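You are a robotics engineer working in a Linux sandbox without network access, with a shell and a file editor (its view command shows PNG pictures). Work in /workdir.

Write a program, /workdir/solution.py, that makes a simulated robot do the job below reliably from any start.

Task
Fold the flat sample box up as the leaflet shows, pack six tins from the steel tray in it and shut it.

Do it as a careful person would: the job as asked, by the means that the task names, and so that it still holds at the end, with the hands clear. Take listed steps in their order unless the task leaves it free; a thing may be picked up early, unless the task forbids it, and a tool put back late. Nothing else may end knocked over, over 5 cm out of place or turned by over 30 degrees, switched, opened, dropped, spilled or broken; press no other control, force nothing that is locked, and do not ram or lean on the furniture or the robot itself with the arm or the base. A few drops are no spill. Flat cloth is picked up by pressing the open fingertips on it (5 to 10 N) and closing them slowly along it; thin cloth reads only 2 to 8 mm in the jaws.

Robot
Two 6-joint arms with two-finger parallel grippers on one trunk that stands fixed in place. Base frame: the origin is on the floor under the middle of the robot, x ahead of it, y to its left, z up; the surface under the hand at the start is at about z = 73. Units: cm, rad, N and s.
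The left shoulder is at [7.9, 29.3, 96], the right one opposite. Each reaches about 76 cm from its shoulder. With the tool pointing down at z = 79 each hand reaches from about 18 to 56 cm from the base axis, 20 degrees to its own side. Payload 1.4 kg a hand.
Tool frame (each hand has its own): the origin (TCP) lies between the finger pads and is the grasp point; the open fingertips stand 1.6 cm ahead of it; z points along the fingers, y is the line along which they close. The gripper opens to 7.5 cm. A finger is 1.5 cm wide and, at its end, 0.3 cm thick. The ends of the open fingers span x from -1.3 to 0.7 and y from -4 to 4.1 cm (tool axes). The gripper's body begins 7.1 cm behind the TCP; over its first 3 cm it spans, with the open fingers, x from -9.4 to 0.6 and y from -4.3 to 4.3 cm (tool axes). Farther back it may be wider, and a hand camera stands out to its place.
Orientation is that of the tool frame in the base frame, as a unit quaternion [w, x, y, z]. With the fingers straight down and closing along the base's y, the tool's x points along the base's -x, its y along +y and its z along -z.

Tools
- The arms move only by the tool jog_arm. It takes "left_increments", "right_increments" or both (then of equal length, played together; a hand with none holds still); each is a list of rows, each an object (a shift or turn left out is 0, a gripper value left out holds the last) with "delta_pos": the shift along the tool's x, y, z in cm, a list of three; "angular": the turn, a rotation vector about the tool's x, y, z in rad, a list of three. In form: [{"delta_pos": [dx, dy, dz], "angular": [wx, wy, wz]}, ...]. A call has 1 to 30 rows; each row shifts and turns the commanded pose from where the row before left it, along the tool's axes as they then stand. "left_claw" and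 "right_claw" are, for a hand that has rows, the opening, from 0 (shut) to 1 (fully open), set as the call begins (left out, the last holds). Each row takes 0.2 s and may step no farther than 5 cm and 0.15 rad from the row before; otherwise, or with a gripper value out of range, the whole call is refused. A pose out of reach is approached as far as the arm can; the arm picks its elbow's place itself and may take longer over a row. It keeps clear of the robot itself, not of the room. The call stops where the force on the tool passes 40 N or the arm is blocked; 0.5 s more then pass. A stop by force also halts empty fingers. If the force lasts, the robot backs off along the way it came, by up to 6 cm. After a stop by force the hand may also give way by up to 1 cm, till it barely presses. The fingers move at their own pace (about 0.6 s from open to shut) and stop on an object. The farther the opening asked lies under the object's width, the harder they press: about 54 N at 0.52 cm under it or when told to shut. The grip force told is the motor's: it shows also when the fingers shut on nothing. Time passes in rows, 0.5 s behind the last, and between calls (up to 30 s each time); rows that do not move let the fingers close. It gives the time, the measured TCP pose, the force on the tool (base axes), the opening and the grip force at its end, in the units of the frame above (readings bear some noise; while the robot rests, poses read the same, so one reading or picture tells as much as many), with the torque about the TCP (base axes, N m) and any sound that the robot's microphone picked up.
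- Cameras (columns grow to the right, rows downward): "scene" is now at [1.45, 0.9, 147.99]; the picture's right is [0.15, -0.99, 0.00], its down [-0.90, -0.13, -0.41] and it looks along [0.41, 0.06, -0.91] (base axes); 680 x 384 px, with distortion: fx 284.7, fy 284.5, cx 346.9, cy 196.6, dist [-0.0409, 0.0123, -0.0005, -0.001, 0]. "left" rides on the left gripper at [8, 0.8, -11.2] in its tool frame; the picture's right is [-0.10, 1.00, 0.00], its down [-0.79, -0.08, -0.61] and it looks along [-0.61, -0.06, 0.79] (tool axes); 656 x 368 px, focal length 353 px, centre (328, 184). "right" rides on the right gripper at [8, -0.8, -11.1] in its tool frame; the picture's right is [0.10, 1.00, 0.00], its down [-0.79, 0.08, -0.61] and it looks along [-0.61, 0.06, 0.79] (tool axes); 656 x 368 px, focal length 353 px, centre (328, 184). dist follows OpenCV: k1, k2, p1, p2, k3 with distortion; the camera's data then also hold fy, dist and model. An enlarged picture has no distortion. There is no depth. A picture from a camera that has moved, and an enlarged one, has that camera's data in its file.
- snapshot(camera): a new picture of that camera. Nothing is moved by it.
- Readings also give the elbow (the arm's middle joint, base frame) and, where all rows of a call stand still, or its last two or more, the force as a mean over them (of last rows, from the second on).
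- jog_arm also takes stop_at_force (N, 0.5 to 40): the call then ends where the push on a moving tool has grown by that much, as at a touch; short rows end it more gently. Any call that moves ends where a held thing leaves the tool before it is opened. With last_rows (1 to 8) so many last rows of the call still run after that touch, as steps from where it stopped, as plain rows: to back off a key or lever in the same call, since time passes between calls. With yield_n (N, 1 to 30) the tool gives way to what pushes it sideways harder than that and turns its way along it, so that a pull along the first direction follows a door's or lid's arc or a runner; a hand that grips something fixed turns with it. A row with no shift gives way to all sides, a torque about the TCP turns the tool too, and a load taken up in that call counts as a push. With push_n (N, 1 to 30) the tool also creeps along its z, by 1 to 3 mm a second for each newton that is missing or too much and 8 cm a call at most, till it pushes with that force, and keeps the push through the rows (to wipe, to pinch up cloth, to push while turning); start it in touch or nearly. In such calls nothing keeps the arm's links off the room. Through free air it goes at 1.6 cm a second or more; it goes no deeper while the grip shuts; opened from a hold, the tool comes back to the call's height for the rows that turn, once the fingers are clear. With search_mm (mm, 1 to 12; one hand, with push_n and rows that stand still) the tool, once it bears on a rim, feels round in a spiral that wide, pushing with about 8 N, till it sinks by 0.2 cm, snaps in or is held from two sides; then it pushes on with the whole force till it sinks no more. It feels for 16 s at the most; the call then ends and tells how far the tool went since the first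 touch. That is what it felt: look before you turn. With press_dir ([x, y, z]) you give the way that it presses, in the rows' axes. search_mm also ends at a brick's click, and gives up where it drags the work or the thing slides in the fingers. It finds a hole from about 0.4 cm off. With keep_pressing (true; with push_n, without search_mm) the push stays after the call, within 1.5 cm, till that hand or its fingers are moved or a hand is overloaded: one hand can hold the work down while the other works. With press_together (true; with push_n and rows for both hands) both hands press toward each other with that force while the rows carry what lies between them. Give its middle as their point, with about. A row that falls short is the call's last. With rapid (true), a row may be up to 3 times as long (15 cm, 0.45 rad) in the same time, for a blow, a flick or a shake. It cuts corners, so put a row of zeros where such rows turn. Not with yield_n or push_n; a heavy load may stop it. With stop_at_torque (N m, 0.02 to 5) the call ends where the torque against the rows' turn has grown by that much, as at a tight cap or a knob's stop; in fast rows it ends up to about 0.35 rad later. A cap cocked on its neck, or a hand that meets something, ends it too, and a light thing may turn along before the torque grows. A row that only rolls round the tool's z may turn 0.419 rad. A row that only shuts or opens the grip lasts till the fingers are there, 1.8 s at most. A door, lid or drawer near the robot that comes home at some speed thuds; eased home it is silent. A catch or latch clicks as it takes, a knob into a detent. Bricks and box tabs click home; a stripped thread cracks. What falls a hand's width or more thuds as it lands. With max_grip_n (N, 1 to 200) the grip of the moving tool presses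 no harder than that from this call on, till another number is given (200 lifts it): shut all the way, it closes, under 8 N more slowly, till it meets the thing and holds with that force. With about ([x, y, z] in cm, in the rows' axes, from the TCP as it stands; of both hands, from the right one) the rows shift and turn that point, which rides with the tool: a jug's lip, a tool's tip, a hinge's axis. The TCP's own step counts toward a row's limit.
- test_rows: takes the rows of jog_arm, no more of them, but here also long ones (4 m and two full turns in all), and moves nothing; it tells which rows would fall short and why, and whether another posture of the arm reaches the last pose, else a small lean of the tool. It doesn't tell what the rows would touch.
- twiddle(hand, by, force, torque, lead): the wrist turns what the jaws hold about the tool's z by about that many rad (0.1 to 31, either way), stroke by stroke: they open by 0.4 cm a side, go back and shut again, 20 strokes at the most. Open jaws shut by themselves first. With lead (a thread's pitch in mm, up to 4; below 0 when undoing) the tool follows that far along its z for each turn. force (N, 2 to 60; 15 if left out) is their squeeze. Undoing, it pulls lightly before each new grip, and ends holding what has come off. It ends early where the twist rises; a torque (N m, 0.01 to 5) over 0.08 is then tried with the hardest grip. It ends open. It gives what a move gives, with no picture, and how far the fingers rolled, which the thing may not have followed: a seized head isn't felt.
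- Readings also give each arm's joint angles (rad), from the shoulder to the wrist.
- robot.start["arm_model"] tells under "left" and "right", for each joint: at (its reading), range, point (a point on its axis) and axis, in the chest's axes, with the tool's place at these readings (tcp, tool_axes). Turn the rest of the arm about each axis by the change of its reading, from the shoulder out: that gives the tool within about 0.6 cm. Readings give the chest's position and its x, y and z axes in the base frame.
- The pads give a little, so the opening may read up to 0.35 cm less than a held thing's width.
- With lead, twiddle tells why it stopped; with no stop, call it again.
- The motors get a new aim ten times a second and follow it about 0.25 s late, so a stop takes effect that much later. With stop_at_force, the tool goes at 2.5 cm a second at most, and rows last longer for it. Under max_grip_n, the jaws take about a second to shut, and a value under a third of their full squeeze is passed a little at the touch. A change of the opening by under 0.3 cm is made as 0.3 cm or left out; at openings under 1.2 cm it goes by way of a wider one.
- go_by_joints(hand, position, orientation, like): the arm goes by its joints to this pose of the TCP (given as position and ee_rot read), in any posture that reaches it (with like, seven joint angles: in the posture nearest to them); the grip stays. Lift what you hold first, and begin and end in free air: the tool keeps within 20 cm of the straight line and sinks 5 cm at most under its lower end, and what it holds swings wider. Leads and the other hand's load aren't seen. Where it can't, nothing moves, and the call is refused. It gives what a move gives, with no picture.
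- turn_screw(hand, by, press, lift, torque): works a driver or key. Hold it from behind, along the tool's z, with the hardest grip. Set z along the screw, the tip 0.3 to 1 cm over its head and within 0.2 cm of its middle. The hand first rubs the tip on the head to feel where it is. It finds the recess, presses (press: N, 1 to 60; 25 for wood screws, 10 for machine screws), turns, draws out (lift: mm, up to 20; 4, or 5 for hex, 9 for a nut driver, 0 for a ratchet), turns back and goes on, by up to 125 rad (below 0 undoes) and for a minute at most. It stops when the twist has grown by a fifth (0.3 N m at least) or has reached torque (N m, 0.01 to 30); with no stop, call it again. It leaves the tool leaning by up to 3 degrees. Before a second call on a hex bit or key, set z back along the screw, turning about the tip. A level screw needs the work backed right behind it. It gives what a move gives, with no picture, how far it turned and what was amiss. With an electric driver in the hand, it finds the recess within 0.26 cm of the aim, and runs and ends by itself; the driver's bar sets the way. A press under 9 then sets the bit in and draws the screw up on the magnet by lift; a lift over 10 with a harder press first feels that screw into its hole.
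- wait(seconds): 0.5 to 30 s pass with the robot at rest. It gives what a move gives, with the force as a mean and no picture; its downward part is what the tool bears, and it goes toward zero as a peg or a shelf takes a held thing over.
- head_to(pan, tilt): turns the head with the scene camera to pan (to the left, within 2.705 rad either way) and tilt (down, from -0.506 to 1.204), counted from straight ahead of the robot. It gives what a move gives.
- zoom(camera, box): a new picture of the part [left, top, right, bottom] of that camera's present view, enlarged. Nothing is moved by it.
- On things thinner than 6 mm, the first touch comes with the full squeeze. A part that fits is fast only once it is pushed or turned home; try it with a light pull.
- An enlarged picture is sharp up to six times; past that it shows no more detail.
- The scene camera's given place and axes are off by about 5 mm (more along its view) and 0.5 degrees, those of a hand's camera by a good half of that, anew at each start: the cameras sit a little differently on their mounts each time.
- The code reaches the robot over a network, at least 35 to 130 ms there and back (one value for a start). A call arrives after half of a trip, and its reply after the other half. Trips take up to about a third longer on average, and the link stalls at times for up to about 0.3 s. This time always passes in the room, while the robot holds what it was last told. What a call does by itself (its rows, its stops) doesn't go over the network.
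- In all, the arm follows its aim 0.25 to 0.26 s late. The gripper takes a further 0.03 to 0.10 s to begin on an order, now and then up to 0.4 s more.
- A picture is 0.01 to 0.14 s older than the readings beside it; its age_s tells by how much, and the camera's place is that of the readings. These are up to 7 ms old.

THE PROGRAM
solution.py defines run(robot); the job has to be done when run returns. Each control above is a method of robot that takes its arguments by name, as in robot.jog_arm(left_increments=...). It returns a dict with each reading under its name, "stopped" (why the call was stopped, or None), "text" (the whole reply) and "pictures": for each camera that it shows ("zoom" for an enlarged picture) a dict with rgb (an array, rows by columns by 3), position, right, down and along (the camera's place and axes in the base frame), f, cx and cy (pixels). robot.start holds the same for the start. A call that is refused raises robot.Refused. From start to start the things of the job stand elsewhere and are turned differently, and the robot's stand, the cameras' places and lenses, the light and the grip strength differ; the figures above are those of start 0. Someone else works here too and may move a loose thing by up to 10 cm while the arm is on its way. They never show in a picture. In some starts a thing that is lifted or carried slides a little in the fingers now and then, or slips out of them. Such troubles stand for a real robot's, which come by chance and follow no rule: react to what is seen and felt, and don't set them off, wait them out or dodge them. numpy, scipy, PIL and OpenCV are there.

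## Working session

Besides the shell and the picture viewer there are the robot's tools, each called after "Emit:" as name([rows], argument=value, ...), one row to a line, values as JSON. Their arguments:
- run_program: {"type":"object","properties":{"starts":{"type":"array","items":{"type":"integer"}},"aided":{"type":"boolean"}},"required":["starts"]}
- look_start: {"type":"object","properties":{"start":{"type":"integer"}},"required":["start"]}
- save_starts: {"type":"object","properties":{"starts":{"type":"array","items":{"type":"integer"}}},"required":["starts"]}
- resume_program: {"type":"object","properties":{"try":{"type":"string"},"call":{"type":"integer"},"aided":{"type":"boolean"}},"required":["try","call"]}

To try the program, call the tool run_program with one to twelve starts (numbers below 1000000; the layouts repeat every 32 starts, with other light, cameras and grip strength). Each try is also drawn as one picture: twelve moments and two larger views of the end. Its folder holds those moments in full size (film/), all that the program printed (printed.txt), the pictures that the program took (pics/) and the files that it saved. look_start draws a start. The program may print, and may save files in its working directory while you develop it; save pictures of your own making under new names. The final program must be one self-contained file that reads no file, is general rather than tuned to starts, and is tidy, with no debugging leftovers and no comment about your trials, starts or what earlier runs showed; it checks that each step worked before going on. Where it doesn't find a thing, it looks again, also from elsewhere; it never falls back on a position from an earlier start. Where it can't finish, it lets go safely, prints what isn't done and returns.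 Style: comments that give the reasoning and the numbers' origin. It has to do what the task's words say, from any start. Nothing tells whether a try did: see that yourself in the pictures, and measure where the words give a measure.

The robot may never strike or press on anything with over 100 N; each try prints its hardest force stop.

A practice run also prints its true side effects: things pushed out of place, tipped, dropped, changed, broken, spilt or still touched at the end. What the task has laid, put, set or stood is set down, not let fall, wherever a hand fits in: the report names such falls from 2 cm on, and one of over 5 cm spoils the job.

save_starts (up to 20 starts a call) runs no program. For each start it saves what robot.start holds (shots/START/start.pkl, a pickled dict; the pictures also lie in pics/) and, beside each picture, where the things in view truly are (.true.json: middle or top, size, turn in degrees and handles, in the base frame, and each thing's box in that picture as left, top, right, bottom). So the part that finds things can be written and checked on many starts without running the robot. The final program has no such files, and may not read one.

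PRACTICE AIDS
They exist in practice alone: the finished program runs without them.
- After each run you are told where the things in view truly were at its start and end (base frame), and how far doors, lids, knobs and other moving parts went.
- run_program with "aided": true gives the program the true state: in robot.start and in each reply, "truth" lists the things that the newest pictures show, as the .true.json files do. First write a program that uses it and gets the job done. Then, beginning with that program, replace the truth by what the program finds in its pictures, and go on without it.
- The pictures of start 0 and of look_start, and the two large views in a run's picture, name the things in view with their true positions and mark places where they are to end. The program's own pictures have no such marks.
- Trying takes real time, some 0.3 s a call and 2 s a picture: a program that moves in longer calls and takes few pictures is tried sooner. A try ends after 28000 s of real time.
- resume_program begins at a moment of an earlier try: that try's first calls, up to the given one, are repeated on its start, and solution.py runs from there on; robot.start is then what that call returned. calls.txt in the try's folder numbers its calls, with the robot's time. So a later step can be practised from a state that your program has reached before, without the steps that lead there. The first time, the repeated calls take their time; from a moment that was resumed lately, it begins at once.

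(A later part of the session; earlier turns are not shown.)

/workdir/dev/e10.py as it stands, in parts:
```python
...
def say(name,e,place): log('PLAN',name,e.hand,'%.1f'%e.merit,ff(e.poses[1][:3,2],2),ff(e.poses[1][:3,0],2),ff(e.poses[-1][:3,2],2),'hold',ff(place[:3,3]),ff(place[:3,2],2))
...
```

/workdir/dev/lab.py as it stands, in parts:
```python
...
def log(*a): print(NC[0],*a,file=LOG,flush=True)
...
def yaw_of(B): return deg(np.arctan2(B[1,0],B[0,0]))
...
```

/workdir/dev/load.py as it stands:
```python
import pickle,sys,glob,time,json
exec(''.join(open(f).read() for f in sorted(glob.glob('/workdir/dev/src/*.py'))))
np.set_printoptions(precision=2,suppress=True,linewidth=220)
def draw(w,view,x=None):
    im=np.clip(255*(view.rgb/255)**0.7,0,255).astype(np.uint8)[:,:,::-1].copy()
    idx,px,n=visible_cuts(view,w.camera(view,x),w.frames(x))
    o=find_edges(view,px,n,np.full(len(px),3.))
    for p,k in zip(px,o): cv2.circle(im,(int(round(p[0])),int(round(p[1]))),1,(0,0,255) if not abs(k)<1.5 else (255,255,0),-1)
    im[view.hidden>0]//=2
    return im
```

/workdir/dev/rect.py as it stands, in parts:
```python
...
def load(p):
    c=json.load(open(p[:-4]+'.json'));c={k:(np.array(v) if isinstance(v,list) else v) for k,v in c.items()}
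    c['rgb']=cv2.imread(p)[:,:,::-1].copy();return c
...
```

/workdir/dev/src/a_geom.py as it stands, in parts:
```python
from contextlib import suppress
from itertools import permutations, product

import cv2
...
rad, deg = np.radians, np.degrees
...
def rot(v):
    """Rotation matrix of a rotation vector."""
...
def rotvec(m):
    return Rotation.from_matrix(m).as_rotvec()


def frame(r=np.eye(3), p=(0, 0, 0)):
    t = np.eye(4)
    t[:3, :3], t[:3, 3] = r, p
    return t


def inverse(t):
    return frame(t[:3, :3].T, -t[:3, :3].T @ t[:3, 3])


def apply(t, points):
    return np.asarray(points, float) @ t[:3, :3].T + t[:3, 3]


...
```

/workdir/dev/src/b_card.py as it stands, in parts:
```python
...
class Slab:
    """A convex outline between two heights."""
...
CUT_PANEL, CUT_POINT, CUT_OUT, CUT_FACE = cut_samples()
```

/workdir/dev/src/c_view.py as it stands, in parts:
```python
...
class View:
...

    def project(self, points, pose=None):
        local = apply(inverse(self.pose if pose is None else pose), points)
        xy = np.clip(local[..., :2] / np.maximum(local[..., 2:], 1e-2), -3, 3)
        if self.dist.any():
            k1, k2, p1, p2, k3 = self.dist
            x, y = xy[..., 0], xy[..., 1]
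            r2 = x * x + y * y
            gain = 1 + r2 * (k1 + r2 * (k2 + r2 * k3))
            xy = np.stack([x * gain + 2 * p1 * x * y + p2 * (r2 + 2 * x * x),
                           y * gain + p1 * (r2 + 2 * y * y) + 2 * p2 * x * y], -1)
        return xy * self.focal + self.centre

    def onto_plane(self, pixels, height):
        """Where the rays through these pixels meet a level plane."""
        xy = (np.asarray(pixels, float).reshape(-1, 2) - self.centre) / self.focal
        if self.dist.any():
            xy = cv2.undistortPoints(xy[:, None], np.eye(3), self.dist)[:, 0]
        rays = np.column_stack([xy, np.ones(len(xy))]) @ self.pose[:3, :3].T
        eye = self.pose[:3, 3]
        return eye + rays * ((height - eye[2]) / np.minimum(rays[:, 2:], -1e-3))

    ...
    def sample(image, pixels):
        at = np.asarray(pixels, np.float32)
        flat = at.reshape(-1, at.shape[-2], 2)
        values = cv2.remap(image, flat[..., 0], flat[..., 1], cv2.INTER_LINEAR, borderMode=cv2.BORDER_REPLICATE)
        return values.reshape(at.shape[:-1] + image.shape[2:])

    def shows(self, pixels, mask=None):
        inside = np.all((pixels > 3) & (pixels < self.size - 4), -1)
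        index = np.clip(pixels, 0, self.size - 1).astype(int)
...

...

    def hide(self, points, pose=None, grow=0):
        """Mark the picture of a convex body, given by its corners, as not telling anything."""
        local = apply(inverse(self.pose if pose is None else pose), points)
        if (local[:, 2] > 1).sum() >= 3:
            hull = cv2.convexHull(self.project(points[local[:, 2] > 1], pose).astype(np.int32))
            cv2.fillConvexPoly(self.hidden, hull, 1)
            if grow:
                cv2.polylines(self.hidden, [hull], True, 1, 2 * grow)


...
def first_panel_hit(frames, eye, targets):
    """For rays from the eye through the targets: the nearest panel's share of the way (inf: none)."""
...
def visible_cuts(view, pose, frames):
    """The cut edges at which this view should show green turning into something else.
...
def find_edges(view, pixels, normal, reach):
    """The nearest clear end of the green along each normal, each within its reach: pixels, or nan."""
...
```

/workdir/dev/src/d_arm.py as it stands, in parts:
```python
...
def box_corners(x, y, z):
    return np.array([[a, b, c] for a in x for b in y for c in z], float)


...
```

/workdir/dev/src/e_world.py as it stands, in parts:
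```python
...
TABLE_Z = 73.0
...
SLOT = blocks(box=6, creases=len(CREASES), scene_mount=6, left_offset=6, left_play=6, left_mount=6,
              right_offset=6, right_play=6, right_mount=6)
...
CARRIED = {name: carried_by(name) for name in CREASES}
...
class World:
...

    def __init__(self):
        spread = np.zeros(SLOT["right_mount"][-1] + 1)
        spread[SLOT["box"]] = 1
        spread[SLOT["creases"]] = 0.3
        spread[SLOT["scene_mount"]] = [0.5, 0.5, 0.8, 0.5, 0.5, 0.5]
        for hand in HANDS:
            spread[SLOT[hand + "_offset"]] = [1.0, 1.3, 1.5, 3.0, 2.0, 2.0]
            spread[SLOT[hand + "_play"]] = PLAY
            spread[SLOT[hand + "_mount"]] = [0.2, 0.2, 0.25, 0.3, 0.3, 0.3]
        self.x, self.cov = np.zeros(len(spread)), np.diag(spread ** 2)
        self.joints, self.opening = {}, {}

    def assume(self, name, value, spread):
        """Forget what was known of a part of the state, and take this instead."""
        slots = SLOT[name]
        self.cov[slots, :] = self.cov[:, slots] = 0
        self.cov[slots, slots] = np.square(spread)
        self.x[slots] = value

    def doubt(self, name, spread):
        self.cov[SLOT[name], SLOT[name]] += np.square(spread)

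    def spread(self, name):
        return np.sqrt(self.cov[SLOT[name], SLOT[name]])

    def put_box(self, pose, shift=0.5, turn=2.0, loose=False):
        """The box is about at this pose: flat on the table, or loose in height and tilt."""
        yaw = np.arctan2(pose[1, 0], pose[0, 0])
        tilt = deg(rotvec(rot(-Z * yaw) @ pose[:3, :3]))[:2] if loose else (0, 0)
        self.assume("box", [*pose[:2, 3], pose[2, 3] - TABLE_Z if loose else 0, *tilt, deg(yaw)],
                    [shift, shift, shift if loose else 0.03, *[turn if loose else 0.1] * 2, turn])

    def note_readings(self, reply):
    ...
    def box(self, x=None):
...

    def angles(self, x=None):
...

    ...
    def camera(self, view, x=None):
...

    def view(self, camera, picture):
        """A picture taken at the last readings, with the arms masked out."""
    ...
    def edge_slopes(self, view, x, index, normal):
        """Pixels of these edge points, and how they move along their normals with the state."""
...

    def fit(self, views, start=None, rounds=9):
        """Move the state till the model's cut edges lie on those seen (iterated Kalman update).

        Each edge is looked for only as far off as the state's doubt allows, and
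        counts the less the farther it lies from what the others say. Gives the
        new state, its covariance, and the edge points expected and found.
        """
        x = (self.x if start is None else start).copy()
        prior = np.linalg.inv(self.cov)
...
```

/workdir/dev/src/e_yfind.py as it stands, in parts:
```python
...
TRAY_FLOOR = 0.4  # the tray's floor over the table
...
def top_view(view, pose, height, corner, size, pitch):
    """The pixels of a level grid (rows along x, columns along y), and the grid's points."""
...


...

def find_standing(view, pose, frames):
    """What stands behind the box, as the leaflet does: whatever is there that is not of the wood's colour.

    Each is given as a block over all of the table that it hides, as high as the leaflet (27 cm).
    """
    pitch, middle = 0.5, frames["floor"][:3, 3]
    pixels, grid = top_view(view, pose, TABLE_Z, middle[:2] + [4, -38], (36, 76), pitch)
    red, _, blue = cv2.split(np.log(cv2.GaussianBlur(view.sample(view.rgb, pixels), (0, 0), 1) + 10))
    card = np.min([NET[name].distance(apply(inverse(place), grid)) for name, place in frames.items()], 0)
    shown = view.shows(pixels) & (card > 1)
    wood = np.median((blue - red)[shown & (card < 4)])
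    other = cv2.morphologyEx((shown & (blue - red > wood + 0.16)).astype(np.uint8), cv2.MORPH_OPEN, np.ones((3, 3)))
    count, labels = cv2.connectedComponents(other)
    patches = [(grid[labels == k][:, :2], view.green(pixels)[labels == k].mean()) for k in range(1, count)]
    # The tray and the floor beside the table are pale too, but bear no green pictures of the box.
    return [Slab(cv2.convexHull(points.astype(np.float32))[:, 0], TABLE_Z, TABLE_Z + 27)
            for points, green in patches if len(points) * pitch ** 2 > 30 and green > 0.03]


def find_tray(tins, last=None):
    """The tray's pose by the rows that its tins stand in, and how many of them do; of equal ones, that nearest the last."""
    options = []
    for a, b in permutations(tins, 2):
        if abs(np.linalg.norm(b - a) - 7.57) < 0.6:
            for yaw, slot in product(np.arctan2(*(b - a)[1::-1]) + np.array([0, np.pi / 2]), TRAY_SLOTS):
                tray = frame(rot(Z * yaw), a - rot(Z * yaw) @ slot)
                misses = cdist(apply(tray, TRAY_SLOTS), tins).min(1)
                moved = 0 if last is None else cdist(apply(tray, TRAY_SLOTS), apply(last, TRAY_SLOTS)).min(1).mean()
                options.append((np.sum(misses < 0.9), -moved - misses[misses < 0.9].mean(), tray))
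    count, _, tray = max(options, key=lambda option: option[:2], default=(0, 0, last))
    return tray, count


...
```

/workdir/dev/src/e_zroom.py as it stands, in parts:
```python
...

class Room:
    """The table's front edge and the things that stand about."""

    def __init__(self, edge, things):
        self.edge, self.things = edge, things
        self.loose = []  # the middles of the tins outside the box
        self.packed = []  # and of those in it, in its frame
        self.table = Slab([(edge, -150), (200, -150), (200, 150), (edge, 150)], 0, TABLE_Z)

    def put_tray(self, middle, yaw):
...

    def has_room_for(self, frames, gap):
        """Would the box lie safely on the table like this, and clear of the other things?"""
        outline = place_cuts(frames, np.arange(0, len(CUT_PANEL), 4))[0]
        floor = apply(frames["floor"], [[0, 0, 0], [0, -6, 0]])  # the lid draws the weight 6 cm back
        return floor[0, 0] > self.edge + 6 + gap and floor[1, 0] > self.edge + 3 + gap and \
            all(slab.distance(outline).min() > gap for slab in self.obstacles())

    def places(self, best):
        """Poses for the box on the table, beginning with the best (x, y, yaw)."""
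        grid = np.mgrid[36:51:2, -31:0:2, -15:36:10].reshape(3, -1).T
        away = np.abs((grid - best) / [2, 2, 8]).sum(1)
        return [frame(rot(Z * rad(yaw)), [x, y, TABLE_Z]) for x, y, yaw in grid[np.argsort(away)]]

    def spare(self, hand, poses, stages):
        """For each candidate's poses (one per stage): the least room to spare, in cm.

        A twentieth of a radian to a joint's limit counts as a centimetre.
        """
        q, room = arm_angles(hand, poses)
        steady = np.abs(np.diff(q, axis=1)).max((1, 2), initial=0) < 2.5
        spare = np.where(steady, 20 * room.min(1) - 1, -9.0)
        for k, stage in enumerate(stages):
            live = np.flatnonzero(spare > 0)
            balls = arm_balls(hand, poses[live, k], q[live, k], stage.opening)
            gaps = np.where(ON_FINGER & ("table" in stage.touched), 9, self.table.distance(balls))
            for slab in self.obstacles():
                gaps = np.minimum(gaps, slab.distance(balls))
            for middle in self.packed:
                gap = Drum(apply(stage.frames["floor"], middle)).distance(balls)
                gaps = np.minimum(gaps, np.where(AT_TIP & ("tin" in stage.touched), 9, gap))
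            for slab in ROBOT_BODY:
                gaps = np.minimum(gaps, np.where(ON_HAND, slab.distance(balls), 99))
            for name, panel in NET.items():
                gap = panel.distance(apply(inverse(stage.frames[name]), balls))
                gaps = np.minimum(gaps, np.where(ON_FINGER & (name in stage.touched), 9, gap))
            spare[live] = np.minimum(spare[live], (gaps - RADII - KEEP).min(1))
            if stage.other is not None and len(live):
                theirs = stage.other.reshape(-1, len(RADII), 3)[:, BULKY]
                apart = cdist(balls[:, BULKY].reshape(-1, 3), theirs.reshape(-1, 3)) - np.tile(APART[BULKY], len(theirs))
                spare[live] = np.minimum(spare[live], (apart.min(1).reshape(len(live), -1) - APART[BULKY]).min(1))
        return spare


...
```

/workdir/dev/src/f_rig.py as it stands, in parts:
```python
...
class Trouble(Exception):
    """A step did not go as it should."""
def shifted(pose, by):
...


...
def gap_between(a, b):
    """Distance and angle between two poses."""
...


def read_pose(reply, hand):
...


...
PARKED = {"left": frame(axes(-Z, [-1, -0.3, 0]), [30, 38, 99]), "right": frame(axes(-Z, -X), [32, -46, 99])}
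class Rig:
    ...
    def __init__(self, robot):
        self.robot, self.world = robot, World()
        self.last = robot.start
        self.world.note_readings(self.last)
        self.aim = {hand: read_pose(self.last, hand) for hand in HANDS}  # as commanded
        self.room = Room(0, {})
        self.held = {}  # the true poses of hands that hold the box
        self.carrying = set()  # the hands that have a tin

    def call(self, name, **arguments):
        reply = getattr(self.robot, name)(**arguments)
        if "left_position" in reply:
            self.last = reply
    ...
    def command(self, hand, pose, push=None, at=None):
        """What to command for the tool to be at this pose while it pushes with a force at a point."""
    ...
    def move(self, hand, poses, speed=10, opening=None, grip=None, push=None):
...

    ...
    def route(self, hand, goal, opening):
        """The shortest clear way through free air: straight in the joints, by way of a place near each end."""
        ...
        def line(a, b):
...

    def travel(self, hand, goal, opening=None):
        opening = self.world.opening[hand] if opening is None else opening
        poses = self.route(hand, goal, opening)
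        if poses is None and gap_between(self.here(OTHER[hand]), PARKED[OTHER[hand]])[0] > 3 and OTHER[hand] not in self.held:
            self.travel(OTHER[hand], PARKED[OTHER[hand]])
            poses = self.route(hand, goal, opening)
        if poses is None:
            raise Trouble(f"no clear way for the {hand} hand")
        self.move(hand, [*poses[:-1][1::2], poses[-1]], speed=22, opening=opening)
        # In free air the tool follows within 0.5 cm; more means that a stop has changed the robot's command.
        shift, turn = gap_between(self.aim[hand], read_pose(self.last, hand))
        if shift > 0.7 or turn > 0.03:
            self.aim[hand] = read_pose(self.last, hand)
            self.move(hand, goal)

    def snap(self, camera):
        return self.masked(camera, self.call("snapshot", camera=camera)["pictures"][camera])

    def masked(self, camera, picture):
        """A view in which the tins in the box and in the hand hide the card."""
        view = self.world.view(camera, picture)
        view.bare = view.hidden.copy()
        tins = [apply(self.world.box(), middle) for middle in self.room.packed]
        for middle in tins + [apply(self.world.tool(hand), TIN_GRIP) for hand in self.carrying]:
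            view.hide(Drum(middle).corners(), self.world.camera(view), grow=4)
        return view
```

```bash
cd /workdir; grep -E "PLAN|PEEK|free|TEXT|MARK" runs/035_start10/log.txt | cut -c1-200 | head -30; echo; grep -E "PLAN|PEEK|free|TEXT|MARK" runs/036_start10/log.txt | cut -c1-200 | head -14; echo; grep -E "PLAN|PEEK|free|TEXT|MARK" runs/032_start10/log.txt | cut -c1-200 | head -40; cat dev/why.py; cat dev/replay.py | head -40; python3 - <<'E'
import pickle
s=pickle.load(open('shots/10/start.pkl','rb'));print([k for k in s]);print(s['text'][:1500]); print(s['pictures']['scene'].keys())
E
```

```text
192 PLAN far right 1 0 5.414397931717345
200 PEEK 39.0,-25.2,4.0 {'far': 109.8, 'near': 70.6}
202 PEEK 39.0,-25.2,4.0 {'far': 128.8, 'near': 70.6}
204 PEEK 39.0,-25.2,4.0 {'far': 141.6, 'far front ear': -14.3, 'far back ear': -14.3, 'near': 70.6}
206 PEEK 38.7,-25.2,4.0 {'far': 145.4, 'far front ear': -20.0, 'far back ear': -20.2, 'near': 70.6}
208 PEEK 38.7,-25.2,4.0 {'far': 147.6, 'far front ear': -24.8, 'far back ear': -25.0, 'near': 70.6}
210 PEEK 38.7,-25.2,4.0 {'far': 150.0, 'far front ear': -30.8, 'far back ear': -31.1, 'near': 70.6}
211 TEXT ['stopped in row 2 (right hand): the force on the tool passed its limit at 42 N (the readings are from after the stop); the commanded pose is now the measured one']
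213 LOOK free True 59/61 box 36.6,-25.1,-0.0,0.0,0.0,5.1 true 37.1,-25.6,5.0 {'far': (86, 86.3), 'far front ear': (-14, -13.8), 'far back ear': (-14, -14.1), 'near': (70, 70.5), 'near back ear': (-2, 
213 PLAN near right -1 0 5.235153452191473
222 PEEK 37.0,-25.7,5.0 {'near': 91.1, 'far': 86.2}
224 PEEK 37.0,-25.7,5.0 {'near': 115.8, 'far': 86.2}
226 PEEK 37.0,-25.7,5.0 {'near': 122.8, 'far': 86.2}
228 PEEK 37.0,-25.7,5.0 {'near': 126.2, 'far': 86.2}
230 PEEK 37.0,-25.7,5.0 {'near': 138.4, 'near back ear': -7.6, 'near front ear': -7.7, 'far': 86.2}
232 PEEK 37.0,-25.7,5.0 {'near': 139.0, 'near back ear': -9.8, 'near front ear': -9.8, 'far': 86.2}
235 LOOK free True 80/83 box 37.5,-25.3,0.0,-0.0,0.0,5.3 true 37.9,-25.8,5.0 {'far': (86, 86.1), 'far front ear': (-14, None), 'far back ear': (-14, None), 'near': (78, 78.8)}
235 MARK near

237 PLAN near right 1 0 5.87
245 PEEK 37.8,-25.7,5.0 {'near': 103.2, 'far': 86.0}
247 PEEK 37.8,-25.7,5.0 {'near': 126.0, 'far': 86.0}
249 PEEK 37.8,-25.7,5.0 {'near': 135.9, 'near back ear': -2.8, 'near front ear': -2.8, 'far': 86.0}
251 PEEK 37.8,-25.7,5.0 {'near': 135.9, 'near back ear': -2.9, 'near front ear': -2.9, 'far': 86.0}
254 LOOK free True 96/102 box 37.1,-25.6,0.0,0.0,-0.0,5.3 true 37.8,-25.7,5.0 {'far': (86, 86.0), 'far front ear': (-14, None), 'far back ear': (-14, None), 'near': (79, 79.5)}
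254 MARK near
254 PLAN rim ('right', -1.5, 1, 0, np.float64(1.8), '-2,7,0,6,7,9,14,7,19,22,7,30,30,7,41')
262 PEEK 37.8,-25.6,5.0 {'inner': 19.5, 'rim': 22.3, 'far front ear': -13.7, 'near': 79.5, 'far': 86.0}
265 LOOK free True 62/62 box 37.2,-25.2,-0.0,-0.0,0.0,5.5 true 37.8,-25.9,5.0 {'rim': (6, 5.9), 'inner': (4, 3.9), 'far': (86, 86.0), 'far front ear': (-14, -13.7), 'far back ear': (-14, None), 'near'
265 PLAN rim ('right', -1.5, 1, 0, np.float64(1.6), '2,7,10,12,7,27,22,7,40,32,6,53,42,6,65')
274 PEEK 37.8,-25.9,5.0 {'inner': 38.1, 'rim': 25.1, 'far front ear': -13.7, 'near': 79.4, 'far': 86.0}
277 LOOK free True 60/60 box 37.3,-25.2,-0.0,0.0,0.0,5.3 true 37.8,-25.9,5.0 {'rim': (7, 7.3), 'inner': (14, 13.5), 'far': (86, 86.0), 'far front ear': (-14, -13.7), 'far back ear': (-15, None), 'near
277 MARK rim

278 PLAN near front ear left -0.6 -0.03,-0.50,-0.87 0.06,0.86,-0.50 -0.03,-0.50,-0.87 hold 2.5,-9.4,1.9 0.00,-0.00,-1.00
297 LOOK free True 74/84 box 38.3,-25.1,0.0,-0.0,-0.0,3.6 true 38.9,-25.4,3.0 {'far': (62, 62.0), 'far front ear': (79, None), 'far back ear': (82, 81.3), 'near': (64, None), 'near front ear': (83, 82
298 MARK near front ear
298 PLAN rim ('right', -1.5, 1, 0, np.float64(1.8), '-2,7,0,6,7,9,14,7,20,22,7,30,30,7,41')
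307 PEEK 39.8,-25.6,5.0 {'near front ear': 82.5, 'far front ear': 84.4, 'near': 62.1, 'far': 66.8, 'near back ear': 81.2}
310 LOOK free True 44/46 box 39.4,-24.9,-0.0,0.0,0.0,6.0 true 39.9,-25.7,6.0 {'far': (69, 69.1), 'far front ear': (78, 77.6), 'far back ear': (82, None), 'near': (62, 62.1), 'near front ear': (83, 82.
310 PLAN rim ('right', -1.5, 1, 0, np.float64(1.8), '-2,7,1,6,7,10,14,7,21,22,7,32,30,7,42')
318 PEEK 39.9,-25.4,6.0 {'inner': 13.7, 'rim': 24.4, 'near front ear': 82.3, 'far front ear': 71.3, 'near': 62.1, 'far': 70.4, 'near back ear': 81.0}
321 LOOK free True 46/46 box 39.5,-25.3,-0.0,0.0,0.0,6.1 true 39.9,-26.0,6.0 {'rim': (8, 7.5), 'far': (70, 70.4), 'far front ear': (67, 66.9), 'far back ear': (82, None), 'near': (62, 62.1), 'near fro
321 PLAN rim ('right', -1.5, 1, 0, np.float64(1.6), '2,7,8,9,7,21,16,7,30,23,7,39,30,6,48')
329 PEEK 39.9,-26.0,6.0 {'inner': 15.6, 'rim': 29.1, 'near front ear': 82.3, 'far front ear': 66.9, 'near': 62.1, 'far': 70.4, 'near back ear': 80.9}
332 LOOK free True 46/46 box 39.4,-25.2,-0.0,0.0,0.0,6.0 true 39.9,-26.0,6.0 {'rim': (8, 8.0), 'far': (70, 70.4), 'far front ear': (67, 66.9), 'far back ear': (82, None), 'near': (62, 62.1), 'near fro
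332 PLAN rim ('right', -1.5, 1, 0, np.float64(1.6), '2,7,8,9,7,21,16,7,30,23,7,39,30,6,48')
340 PEEK 39.9,-26.1,6.0 {'inner': 14.4, 'rim': 27.2, 'near front ear': 82.2, 'far front ear': 66.9, 'near': 62.1, 'far': 70.4, 'near back ear': 80.9}
343 LOOK free True 46/47 box 39.5,-25.4,-0.0,0.0,0.0,6.0 true 39.9,-26.1,6.0 {'rim': (8, 8.7), 'far': (70, 70.4), 'far front ear': (67, 66.9), 'far back ear': (82, None), 'near': (62, 62.1), 'near fro
343 PLAN rim ('right', -1.5, 1, 0, np.float64(1.6), '2,7,8,9,7,21,16,7,30,23,7,39,30,6,48')
351 PEEK 39.9,-26.1,6.0 {'inner': 16.1, 'rim': 29.3, 'near front ear': 82.2, 'far front ear': 66.9, 'near': 62.1, 'far': 70.4, 'near back ear': 80.9}
354 LOOK free True 45/47 box 39.5,-25.4,-0.0,0.0,0.0,5.9 true 39.9,-26.1,6.0 {'rim': (10, 9.4), 'far': (70, 70.4), 'far front ear': (67, 66.9), 'far back ear': (82, None), 'near': (62, 62.1), 'near fr
354 PLAN rim ('right', -1.5, 1, 0, np.float64(1.7), '2,7,11,12,7,28,22,7,41,32,6,54,42,6,66')
362 PEEK 39.9,-26.1,6.0 {'inner': 17.6, 'rim': 43.1, 'near front ear': 82.2, 'far front ear': 66.9, 'near': 62.1, 'far': 70.4, 'near back ear': 80.9}
365 LOOK free True 47/47 box 39.4,-25.3,-0.0,0.0,0.0,6.1 true 39.9,-26.1,6.0 {'rim': (16, 16.3), 'inner': (2, 2.1), 'far': (70, 70.4), 'far front ear': (67, 66.9), 'far back ear': (82, None), 'near': 
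365 PLAN rim ('right', -1.5, 1, 0, np.float64(1.8), '2,7,19,12,7,36,22,6,50,32,6,64,42,6,77')
373 PEEK 39.9,-26.0,6.0 {'inner': 17.9, 'rim': 53.0, 'near front ear': 82.2, 'far front ear': 66.9, 'near': 62.1, 'far': 70.4, 'near back ear': 80.8}
376 LOOK free True 47/48 box 39.4,-25.4,-0.0,0.0,0.0,6.1 true 39.9,-26.0,6.0 {'rim': (23, 22.3), 'inner': (3, 2.9), 'far': (70, 70.4), 'far front ear': (67, 66.9), 'far back ear': (82, None), 'near': 
376 MARK rim
def why(s,top=3):
    """patch choose to explain"""
    old=s.choose
    def choose(hand,poses,stages,cost,batch=250):
        r=old(hand,poses,stages,cost,batch)
        if r is None:
            q,room=arm_angles(hand,poses);k=room.min(1).argmax()
            ok=np.flatnonzero(room.min(1)>0.05)
            print(hand,'n',len(poses),'reachable',len(ok),'best room',np.round(room[k],2),'q',np.round(q[k,room[k].argmin()],2))
            if len(ok):
                ok=ok[:300];sp=np.array([s.room.spare(hand,poses[ok][:,[j]],[st]) for j,st in enumerate(stages)]).T
                for i in np.argsort(-sp.min(1))[:top]: print('   ',ok[i],np.round(sp[i],1))
        else: print(hand,'ok',r)
        return r
    s.choose=choose
def worst(s,hand,pose,stage):
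    q=arm_angles(hand,pose)[0];b=arm_balls(hand,pose,q,stage.opening);out=[]
    for name,p in NET.items():
        g=np.where(ON_FINGER&(name in stage.touched),9,p.distance(apply(inverse(stage.frames[name]),b)))-RADII-KEEP;out.append((round(g.min(),2),name,int(g.argmin())))
    for name,sl in list(s.room.things.items())+[('table',s.room.table),('plate',ROBOT_BODY[0])]:
        g=sl.distance(b)-RADII-KEEP
        if name=='plate': g=np.where(ON_HAND,g,99)
        out.append((round(g.min(),2),name,int(g.argmin())))
    return [(float(a),n,(np.round(HAND_BALLS[k,[0,2,5]],1).tolist() if k<len(HAND_BALLS) else 'link')) for a,n,k in sorted(out)[:2]]
def why2(s,n=3):
    old=s.choose
    def choose(hand,poses,stages,cost,batch=250):
        r=old(hand,poses,stages,cost,batch)
        if stages[0].other is None:
            q,room=arm_angles(hand,poses);ok=np.flatnonzero(room.min(1)>0.05);print(hand,'reachable',len(ok),'min cost all',cost.min().round(2),'result',r)
            for i in ok[np.argsort(cost[ok])[:n]]:
                sp=np.array([s.room.spare(hand,poses[[i]][:,[j]],[st])[0] for j,st in enumerate(stages)]);j=sp.argmin()
                print('  ',i,round(cost[i],2),np.round(poses[i,1,:3,2],2),np.round(poses[i,1,:3,0],2),np.round(sp,1),j,worst(s,hand,poses[i,j],stages[j]))
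        return r
    s.choose=choose
from load import *
from PIL import Image
def pics(run):
    d=glob.glob('/workdir/runs/%s_*'%run)[0];R=pickle.load(open(d+'/rec.pkl','rb'));out=[]
    for f in sorted(glob.glob(d+'/pics/*.png')):
        j=json.load(open(f[:-4]+'.json'));out.append((f,j))
    return d,R,out
def picture(f,j): return dict(j,rgb=np.array(Image.open(f).convert('RGB')))
['stopped', 'text', 't', 'left_position', 'left_ee_rot', 'left_wrist_force', 'left_moment', 'left_grip_width', 'left_gripper_force', 'left_joint angles', 'left_elbow', 'right_position', 'right_ee_rot', 'right_wrist_force', 'right_moment', 'right_grip_width', 'right_gripper_force', 'right_joint angles', 'right_elbow', 'chest position', 'chest axes', 'head pan, tilt', 'pictures', 'arm_model']
t: 0.0
left_position: [30.3, 14.35, 101.45]
left_ee_rot: [0.004, 0.003, 1.0, 0.0]
left_wrist_force: [-0.9, 1.1, -1.0]
left_moment: [-0.04, -0.02, -0.03]
left_grip_width: 7.49
left_gripper_force: 0.1
left_joint angles: [0.501, 0.215, 0.0, 1.449, 1.471, 1.574, 0.497]
left_elbow: [12.71, 26.31, 121.78]
right_position: [36.52, -15.16, 94.28]
right_ee_rot: [0.002, -0.002, 1.0, 0.003]
right_wrist_force: [-0.8, -0.3, -0.5]
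right_moment: [-0.01, 0.01, 0.03]
right_grip_width: 7.49
right_gripper_force: 0.1
right_joint angles: [0.4, 0.415, 0.0, 1.468, 1.253, 1.566, 0.396]
right_elbow: [17.6, -25.12, 120.18]
chest position: [0.01, 0.01, 96.01]
chest axes: [[1.0, 0.0, 0.0], [0.0, 1.0, 0.0], [0.0, 0.0, 1.0]]
head pan, tilt: [-0.321, 1.119]
dict_keys(['position', 'right', 'down', 'along', 'f', 'cx', 'cy', 'fy', 'dist', 'model', 'age_s', 'rgb'])
```

View /workdir/start0/pics/000_scene.png

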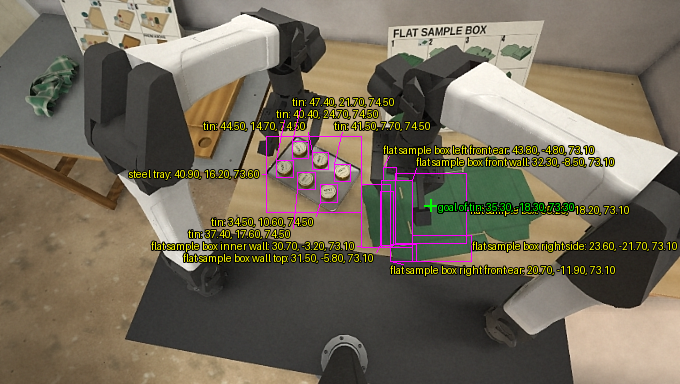

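```bash
cd /workdir; cp -r dev/src dev/src_bak_pre_eyes; python3 - <<'E'
import re
def sub(f,a,b,n=1):
    p='dev/src/'+f;s=open(p).read();assert s.count(a)>=1,(f,a);
    if n==1: assert s.count(a)==1,(f,a,s.count(a))
    open(p,'w').write(s.replace(a,b))
sub('a_geom.py','from contextlib import suppress\n','from contextlib import suppress\nfrom copy import copy\n')
# ---- view
sub('c_view.py','''    def onto_plane(self, pixels, height):
        """Where the rays through these pixels meet a level plane."""''','''    def onto_plane(self, pixels, pose, height):
        """Where the rays through these pixels meet a level plane."""''')
sub('c_view.py','''@ self.pose[:3, :3].T
        eye = self.pose[:3, 3]
''','''@ pose[:3, :3].T
        eye = pose[:3, 3]
''')
sub('c_view.py','''    def project(self, points, pose=None):
        local = apply(inverse(self.pose if pose is None else pose), points)''','''    def project(self, points, pose):
        local = apply(inverse(pose), points)''')
sub('c_view.py','''    def hide(self, points, pose=None, grow=0):''','''    def hide(self, points, pose, grow):''')
sub('c_view.py','''        local = apply(inverse(self.pose if pose is None else pose), points)
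        if (local''','''        local = apply(inverse(pose), points)
        if (local''')
sub('c_view.py','''            if grow:
                cv2.polylines''','''            cv2.polylines''')
# ---- world
sub('e_world.py','''    def spread(self, name):
        return np.sqrt(self.cov[SLOT[name], SLOT[name]])

    def put_box(self, pose, shift=0.5, turn=2.0, loose=False):
        """The box is about at this pose: flat on the table, or loose in height and tilt."""
        yaw = np.arctan2(pose[1, 0], pose[0, 0])
        tilt = deg(rotvec(rot(-Z * yaw) @ pose[:3, :3]))[:2] if loose else (0, 0)
        self.assume("box", [*pose[:2, 3], pose[2, 3] - TABLE_Z if loose else 0, *tilt, deg(yaw)],
                    [shift, shift, shift if loose else 0.03, *[turn if loose else 0.1] * 2, turn])
''','''    def put_box(self, pose, shift):
        """The box lies on the table within about shift cm of this pose."""
        self.assume("box", [*pose[:2, 3], 0, 0, 0, deg(yaw_of(pose))], [shift, shift, 0.03, 0.1, 0.1, 1 + 2.5 * shift])

    def supposing(self, shape, pose=None, shift=0.6, wander=3.0):
        """A copy in which some creases are about at the angles of shape, and the box about at pose.

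        The other folded creases may have wandered by so many degrees, as they do whenever the card is handled.
        """
        world = copy(self)
        world.x, world.cov = self.x.copy(), self.cov.copy()
        for name, angle in self.angles().items():
            if name in shape:
                world.assume(name, shape[name], 3 if name in ("rim", "inner") else 5)
            else:
                k = SLOT[name][0]
                world.cov[k, k] = max(world.cov[k, k], (wander if abs(angle) > 3 else 0.3) ** 2)
        if pose is not None:
            world.put_box(pose, shift)
        return world
''')
sub('a_geom.py','''def apply(t, points):''','''def yaw_of(t):
    return np.arctan2(t[1, 0], t[0, 0])


def apply(t, points):''')
s=open('dev/src/e_world.py').read()
i=s.index('    def fit(self, views')
s=s[:i]+'''    def silhouette(self, view):
        """The area (square cm) of card that this view should show, and that over which its green says otherwise."""
        pose, frames = self.camera(view), self.frames()
        pixels = np.mgrid[4:view.size[0]:8, 4:view.size[1]:8].reshape(2, -1).T
        pixels = pixels[view.shows(pixels)]
        if not len(pixels):
            return 0.0, 0.0
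        table = view.onto_plane(pixels, pose, TABLE_Z)
        share = first_panel_hit(frames, pose[:3, 3], table)
        card = np.isfinite(share)
        beside = np.all(np.abs(apply(inverse(frames["floor"]), table)[:, :2] - [0, -6.5]) < [19, 30], 1)
        area = (8 * np.minimum(share, 1) * ((table - pose[:3, 3]) @ pose[:3, 2]) / view.focal[0]) ** 2
        return area[card].sum(), area[(card | beside) & (card != view.green(pixels[None])[0])].sum()

    def fit(self, view, start=None, rounds=9):
        """Move the state till the model's cut edges lie on those seen (iterated Kalman update).

        Each edge is looked for only as far off as the state's doubt allows, and
        counts the less the farther it lies from what the others say.
        """
        x = (self.x if start is None else start).copy()
        prior = np.linalg.inv(self.cov)
        cov = self.cov
        for turn in range(rounds):
            expected, _, normal = visible_cuts(view, self.camera(view, x), self.frames(x))
            pixels, slope = self.edge_slopes(view, x, expected, normal)
            reach = np.clip(2.5 * np.sqrt(np.sum(slope @ cov * slope, 1)) + 2.5, 3, 45)
            offset = find_edges(view, pixels, normal, reach)
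            index, offset, slope, reach = (a[~np.isnan(offset)] for a in (expected, offset, slope, reach))
            step = np.zeros(len(x))
            for scale in (0.6, 0.4, 0.3, 0.25, 0.25):
                # Neighbouring points share their errors, hence a noise of over a pixel.
                trust = 1 / (1 + ((slope @ step - offset) / (scale * reach)) ** 2) ** 2 / (0.6 * reach) ** 2
                weight = prior + slope.T @ (slope * trust[:, None])
                step = np.linalg.solve(weight, prior @ (self.x - x) + slope.T @ (trust * offset))
            x += step
            cov = np.linalg.inv(weight) + self.cov * 0.25 ** (turn + 1) * (turn < rounds - 3)
        world = copy(self)
        world.x, world.cov = x, (cov + cov.T) / 2
        return Fit(world, view, expected, index[np.abs(slope @ step - offset) < 1.5], (x - self.x) @ prior @ (x - self.x))


class Fit:
    """A world fitted to a view, and how well it explains that view."""

    def __init__(self, world, view, expected, found, strain):
        self.world, self.expected, self.found = world, expected, found
        self.card, self.wrong = world.silhouette(view)
        self.agrees = self.wrong < 0.15 * self.card + 5
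        self.good = self.agrees and len(found) >= max(12, 0.6 * len(expected))
        self.score = len(found) - 0.7 * (len(expected) - len(found)) - 0.5 * self.wrong - 0.3 * strain

    def doubts(self, name):
        """Are most of the edges missing that this crease should bring into view?"""
        expected, found = (CARRIED[name][CUT_PANEL[index]].sum() for index in (self.expected, self.found))
        return found < 0.5 * expected - 2

    def differs(self, other):
        return np.abs(self.world.x - other.world.x)[SLOT["creases"]].max() > 12
'''
open('dev/src/e_world.py','w').write(s)
# ---- finders
s=open('dev/src/e_yfind.py').read()
a=s.index('def find_standing');b=s.index('def find_tray')
s=s[:a]+'''def find_standing(view, pose, frames):
    """What stands behind the box, as the leaflet does: whatever is there that is not of the wood's colour.

    Each is given as a block over all of the table that it hides, as high as the leaflet (27 cm).
    """
    pitch = 0.5
    pixels, grid = top_view(view, pose, TABLE_Z, frames["floor"][:2, 3] + [4, -42], (50, 88), pitch)
    red, _, blue = cv2.split(np.log(cv2.GaussianBlur(view.sample(view.rgb, pixels), (0, 0), 1) + 10))
    bare = np.isinf(first_panel_hit(frames, pose[:3, 3], grid.reshape(-1, 3))).reshape(red.shape)
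    from_card = pitch * cv2.distanceTransform(bare.astype(np.uint8), cv2.DIST_L2, 3)
    shown = view.shows(pixels) & (from_card > 1.5)
    if not np.any(shown & (from_card < 4.5)):
        return []
    wood = np.median((blue - red)[shown & (from_card < 4.5)])
    other = cv2.morphologyEx((shown & (blue - red > wood + 0.16)).astype(np.uint8), cv2.MORPH_OPEN, np.ones((3, 3)))
    count, labels = cv2.connectedComponents(other)
    patches = [(grid[labels == k][:, :2], view.green(pixels)[labels == k].mean()) for k in range(1, count)]
    # The tray and the floor beside the table are pale too, but bear no green pictures of the box.
    return [Slab(cv2.convexHull(points.astype(np.float32))[:, 0], TABLE_Z, TABLE_Z + 27)
            for points, green in patches if len(points) * pitch ** 2 > 30 and green > 0.03]


'''+s[b:]
open('dev/src/e_yfind.py','w').write(s)
# ---- room
s=open('dev/src/e_zroom.py').read()
a=s.index('    def __init__(self, edge, things)');b=s.index('    def has_room_for')
s=s[:a]+'''    def __init__(self):
        self.edge, self.table = None, None
        self.tray, self.tray_parts, self.standing = None, [], []
        self.loose = []  # the middles of the tins that are yet to be packed
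        self.packed = []  # and of those that are, in the box frame

    def put_edge(self, edge):
        self.edge, self.table = edge, Slab([(edge, -150), (200, -150), (200, 150), (edge, 150)], 0, TABLE_Z)

    def put_tray(self, pose):
        """The tray measures 24 by 16 cm, and its rim is 1.2 cm high."""
        def slab(x, y, height):
            return Slab(apply(pose, box_corners(x, y, (0,))[[0, 1, 3, 2]])[:, :2], TABLE_Z, TABLE_Z + height)

        self.tray, self.tray_parts = pose, [slab((-12, 12), (-8, 8), TRAY_FLOOR)]
        for s in (1, -1):
            self.tray_parts += [slab((11.6 * s, 12 * s), (-8, 8), 1.2), slab((-12, 12), (7.6 * s, 8 * s), 1.2)]

    def obstacles(self):
        return [*self.standing, *self.tray_parts, *map(Drum, self.loose)]

'''+s[b:]
a=s.index('    def places(self');b=s.index('    def spare(')
s=s[:a]+'''    def places(self, yaws):
        """Poses for the box on the table, beginning with those where both hands reach it best."""
        grid = np.array(list(product(np.arange(36, 51, 1.5), np.arange(-31.5, 0, 1.5), yaws)))
        away = np.linalg.norm((grid - BEST_PLACE) / [2, 2.5, 9], axis=1)
        return [frame(rot(Z * rad(yaw)), [x, y, TABLE_Z]) for x, y, yaw in grid[np.argsort(away)]]

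'''+s[b:]
s=s.replace('''class Room:
''','''BEST_PLACE = (40.5, -22.5, 6)  # x, y and yaw at which the arms' kinematics allow every step


class Room:
''')
open('dev/src/e_zroom.py','w').write(s)
# ---- rig
sub('f_rig.py','''        self.room = Room(0, {})
        self.held = {}  # the true poses of hands that hold the box
        self.carrying = set()  # the hands that have a tin

    def call(self, name, **arguments):
        reply = getattr(self.robot, name)(**arguments)
''','''        self.room = Room()
        self.held = {}  # the true poses of hands that hold the box
        self.carrying = {}  # for a hand that has a tin: where it took it
        self.clicks = 0

    def call(self, name, **arguments):
        try:
            reply = getattr(self.robot, name)(**arguments)
        except self.robot.Refused as refusal:
            raise Trouble(f"{name} was refused: {refusal}") from refusal
        self.clicks += sum(line.count("click") for line in reply["text"].split("heard:")[1:])
''')
s=open('dev/src/f_rig.py').read()
a=s.index('    def travel(self')
s=s[:a]+'''    def travel(self, hand, goal, opening=None):
        opening = self.world.opening[hand] if opening is None else opening
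        poses = self.route(hand, goal, opening)
        if poses is None:
            raise Trouble(f"no clear way for the {hand} hand")
        self.move(hand, [*poses[:-1][1::2], poses[-1]], speed=22, opening=opening)
        # In free air the tool follows within 0.5 cm; more means that a stop has changed the robot's command.
        shift, turn = gap_between(self.aim[hand], read_pose(self.last, hand))
        if shift > 0.7 or turn > 0.03:
            self.aim[hand] = read_pose(self.last, hand)
            self.move(hand, goal)

    def unhold(self, hand):
        if hand in self.held:
            pose = self.held.pop(hand)
            self.move(hand, [pose, shifted(pose, 3 * Z)], speed=8)

    def park(self, hand):
        """Take a hand out of the way. Where the model knows no clear way from it, it first rises."""
        self.unhold(hand)
        for _ in range(4):
            here = self.here(hand)
            if gap_between(here, PARKED[hand])[0] < 3:
                return
            if self.route(hand, PARKED[hand], self.world.opening[hand]):
                self.travel(hand, PARKED[hand])
                return
            with suppress(Trouble):
                self.move(hand, shifted(here, 4 * Z - 2 * here[:3, 2]))
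        raise Trouble(f"no clear way to park the {hand} hand")
'''
open('dev/src/f_rig.py','w').write(s)
E
grep -h "heard" runs/04[3-9]*/log.txt runs/05*/log.txt | cut -c1-200 | sort | uniq | head; cat runs/003*/pics/*zoom*.json 2>/dev/null | head -30; ls runs/*/pics/*zoom* | head -3
```

```text
442 TEXT ['heard: click, click']
{"position": [2.55, 0.01, 148.97], "right": [0.0007, -1.0, 0.0], "down": [-0.8423, -0.0006, -0.5389], "along": [0.5389, 0.0004, -0.8423], "f": 791.7, "cx": 115.1, "cy": 376.5, "age_s": 0.027}{"position": [2.55, 0.01, 148.97], "right": [0.0007, -1.0, 0.0], "down": [-0.8423, -0.0006, -0.5389], "along": [0.5389, 0.0004, -0.8423], "f": 2115.9, "cx": 129.2, "cy": 931.1, "age_s": 0.04}{"position": [2.55, 0.01, 148.97], "right": [0.0007, -1.0, 0.0], "down": [-0.8423, -0.0006, -0.5389], "along": [0.5389, 0.0004, -0.8423], "f": 2092.6, "cx": -309.8, "cy": 925.6, "age_s": 0.033}{"position": [2.55, 0.01, 148.97], "right": [0.0007, -1.0, 0.0], "down": [-0.8423, -0.0006, -0.5389], "along": [0.5389, 0.0004, -0.8423], "f": 2067.0, "cx": -743.4, "cy": 921.0, "age_s": 0.036}{"position": [2.55, 0.01, 148.97], "right": [0.0007, -1.0, 0.0], "down": [-0.8423, -0.0006, -0.5389], "along": [0.5389, 0.0004, -0.8423], "f": 2133.7, "cx": 128.5, "cy": 648.6, "age_s": 0.039}{"position": [2.55, 0.01, 148.97], "right": [0.0007, -1.0, 0.0], "down": [-0.8423, -0.0006, -0.5389], "along": [0.5389, 0.0004, -0.8423], "f": 2118.9, "cx": -315.8, "cy": 647.3, "age_s": 0.043}{"position": [2.55, 0.01, 148.97], "right": [0.0007, -1.0, 0.0], "down": [-0.8423, -0.0006, -0.5389], "along": [0.5389, 0.0004, -0.8423], "f": 2095.5, "cx": -755.3, "cy": 645.5, "age_s": 0.046}{"position": [2.55, 0.01, 148.97], "right": [0.0007, -1.0, 0.0], "down": [-0.8423, -0.0006, -0.5389], "along": [0.5389, 0.0004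, -0.8423], "f": 2148.9, "cx": 127.3, "cy": 363.0, "age_s": 0.039}{"position": [2.55, 0.01, 148.97], "right": [0.0007, -1.0, 0.0], "down": [-0.8423, -0.0006, -0.5389], "along": [0.5389, 0.0004, -0.8423], "f": 2136.8, "cx": -320.3, "cy": 362.6, "age_s": 0.042}{"position": [2.55, 0.01, 148.97], "right": [0.0007, -1.0, 0.0], "down": [-0.8423, -0.0006, -0.5389], "along": [0.5389, 0.0004, -0.8423], "f": 2115.9, "cx": -764.5, "cy": 362.3, "age_s": 0.045}{"position": [2.55, 0.01, 148.97], "right": [0.0007, -1.0, 0.0], "down": [-0.8423, -0.0006, -0.5389], "along": [0.5389, 0.0004, -0.8423], "f": 743.7, "cx": 150.2, "cy": 59.6, "age_s": 0.049}runs/003_start3/pics/006_zoom.json
runs/003_start3/pics/006_zoom.png
runs/003_start3/pics/007_zoom.json
```

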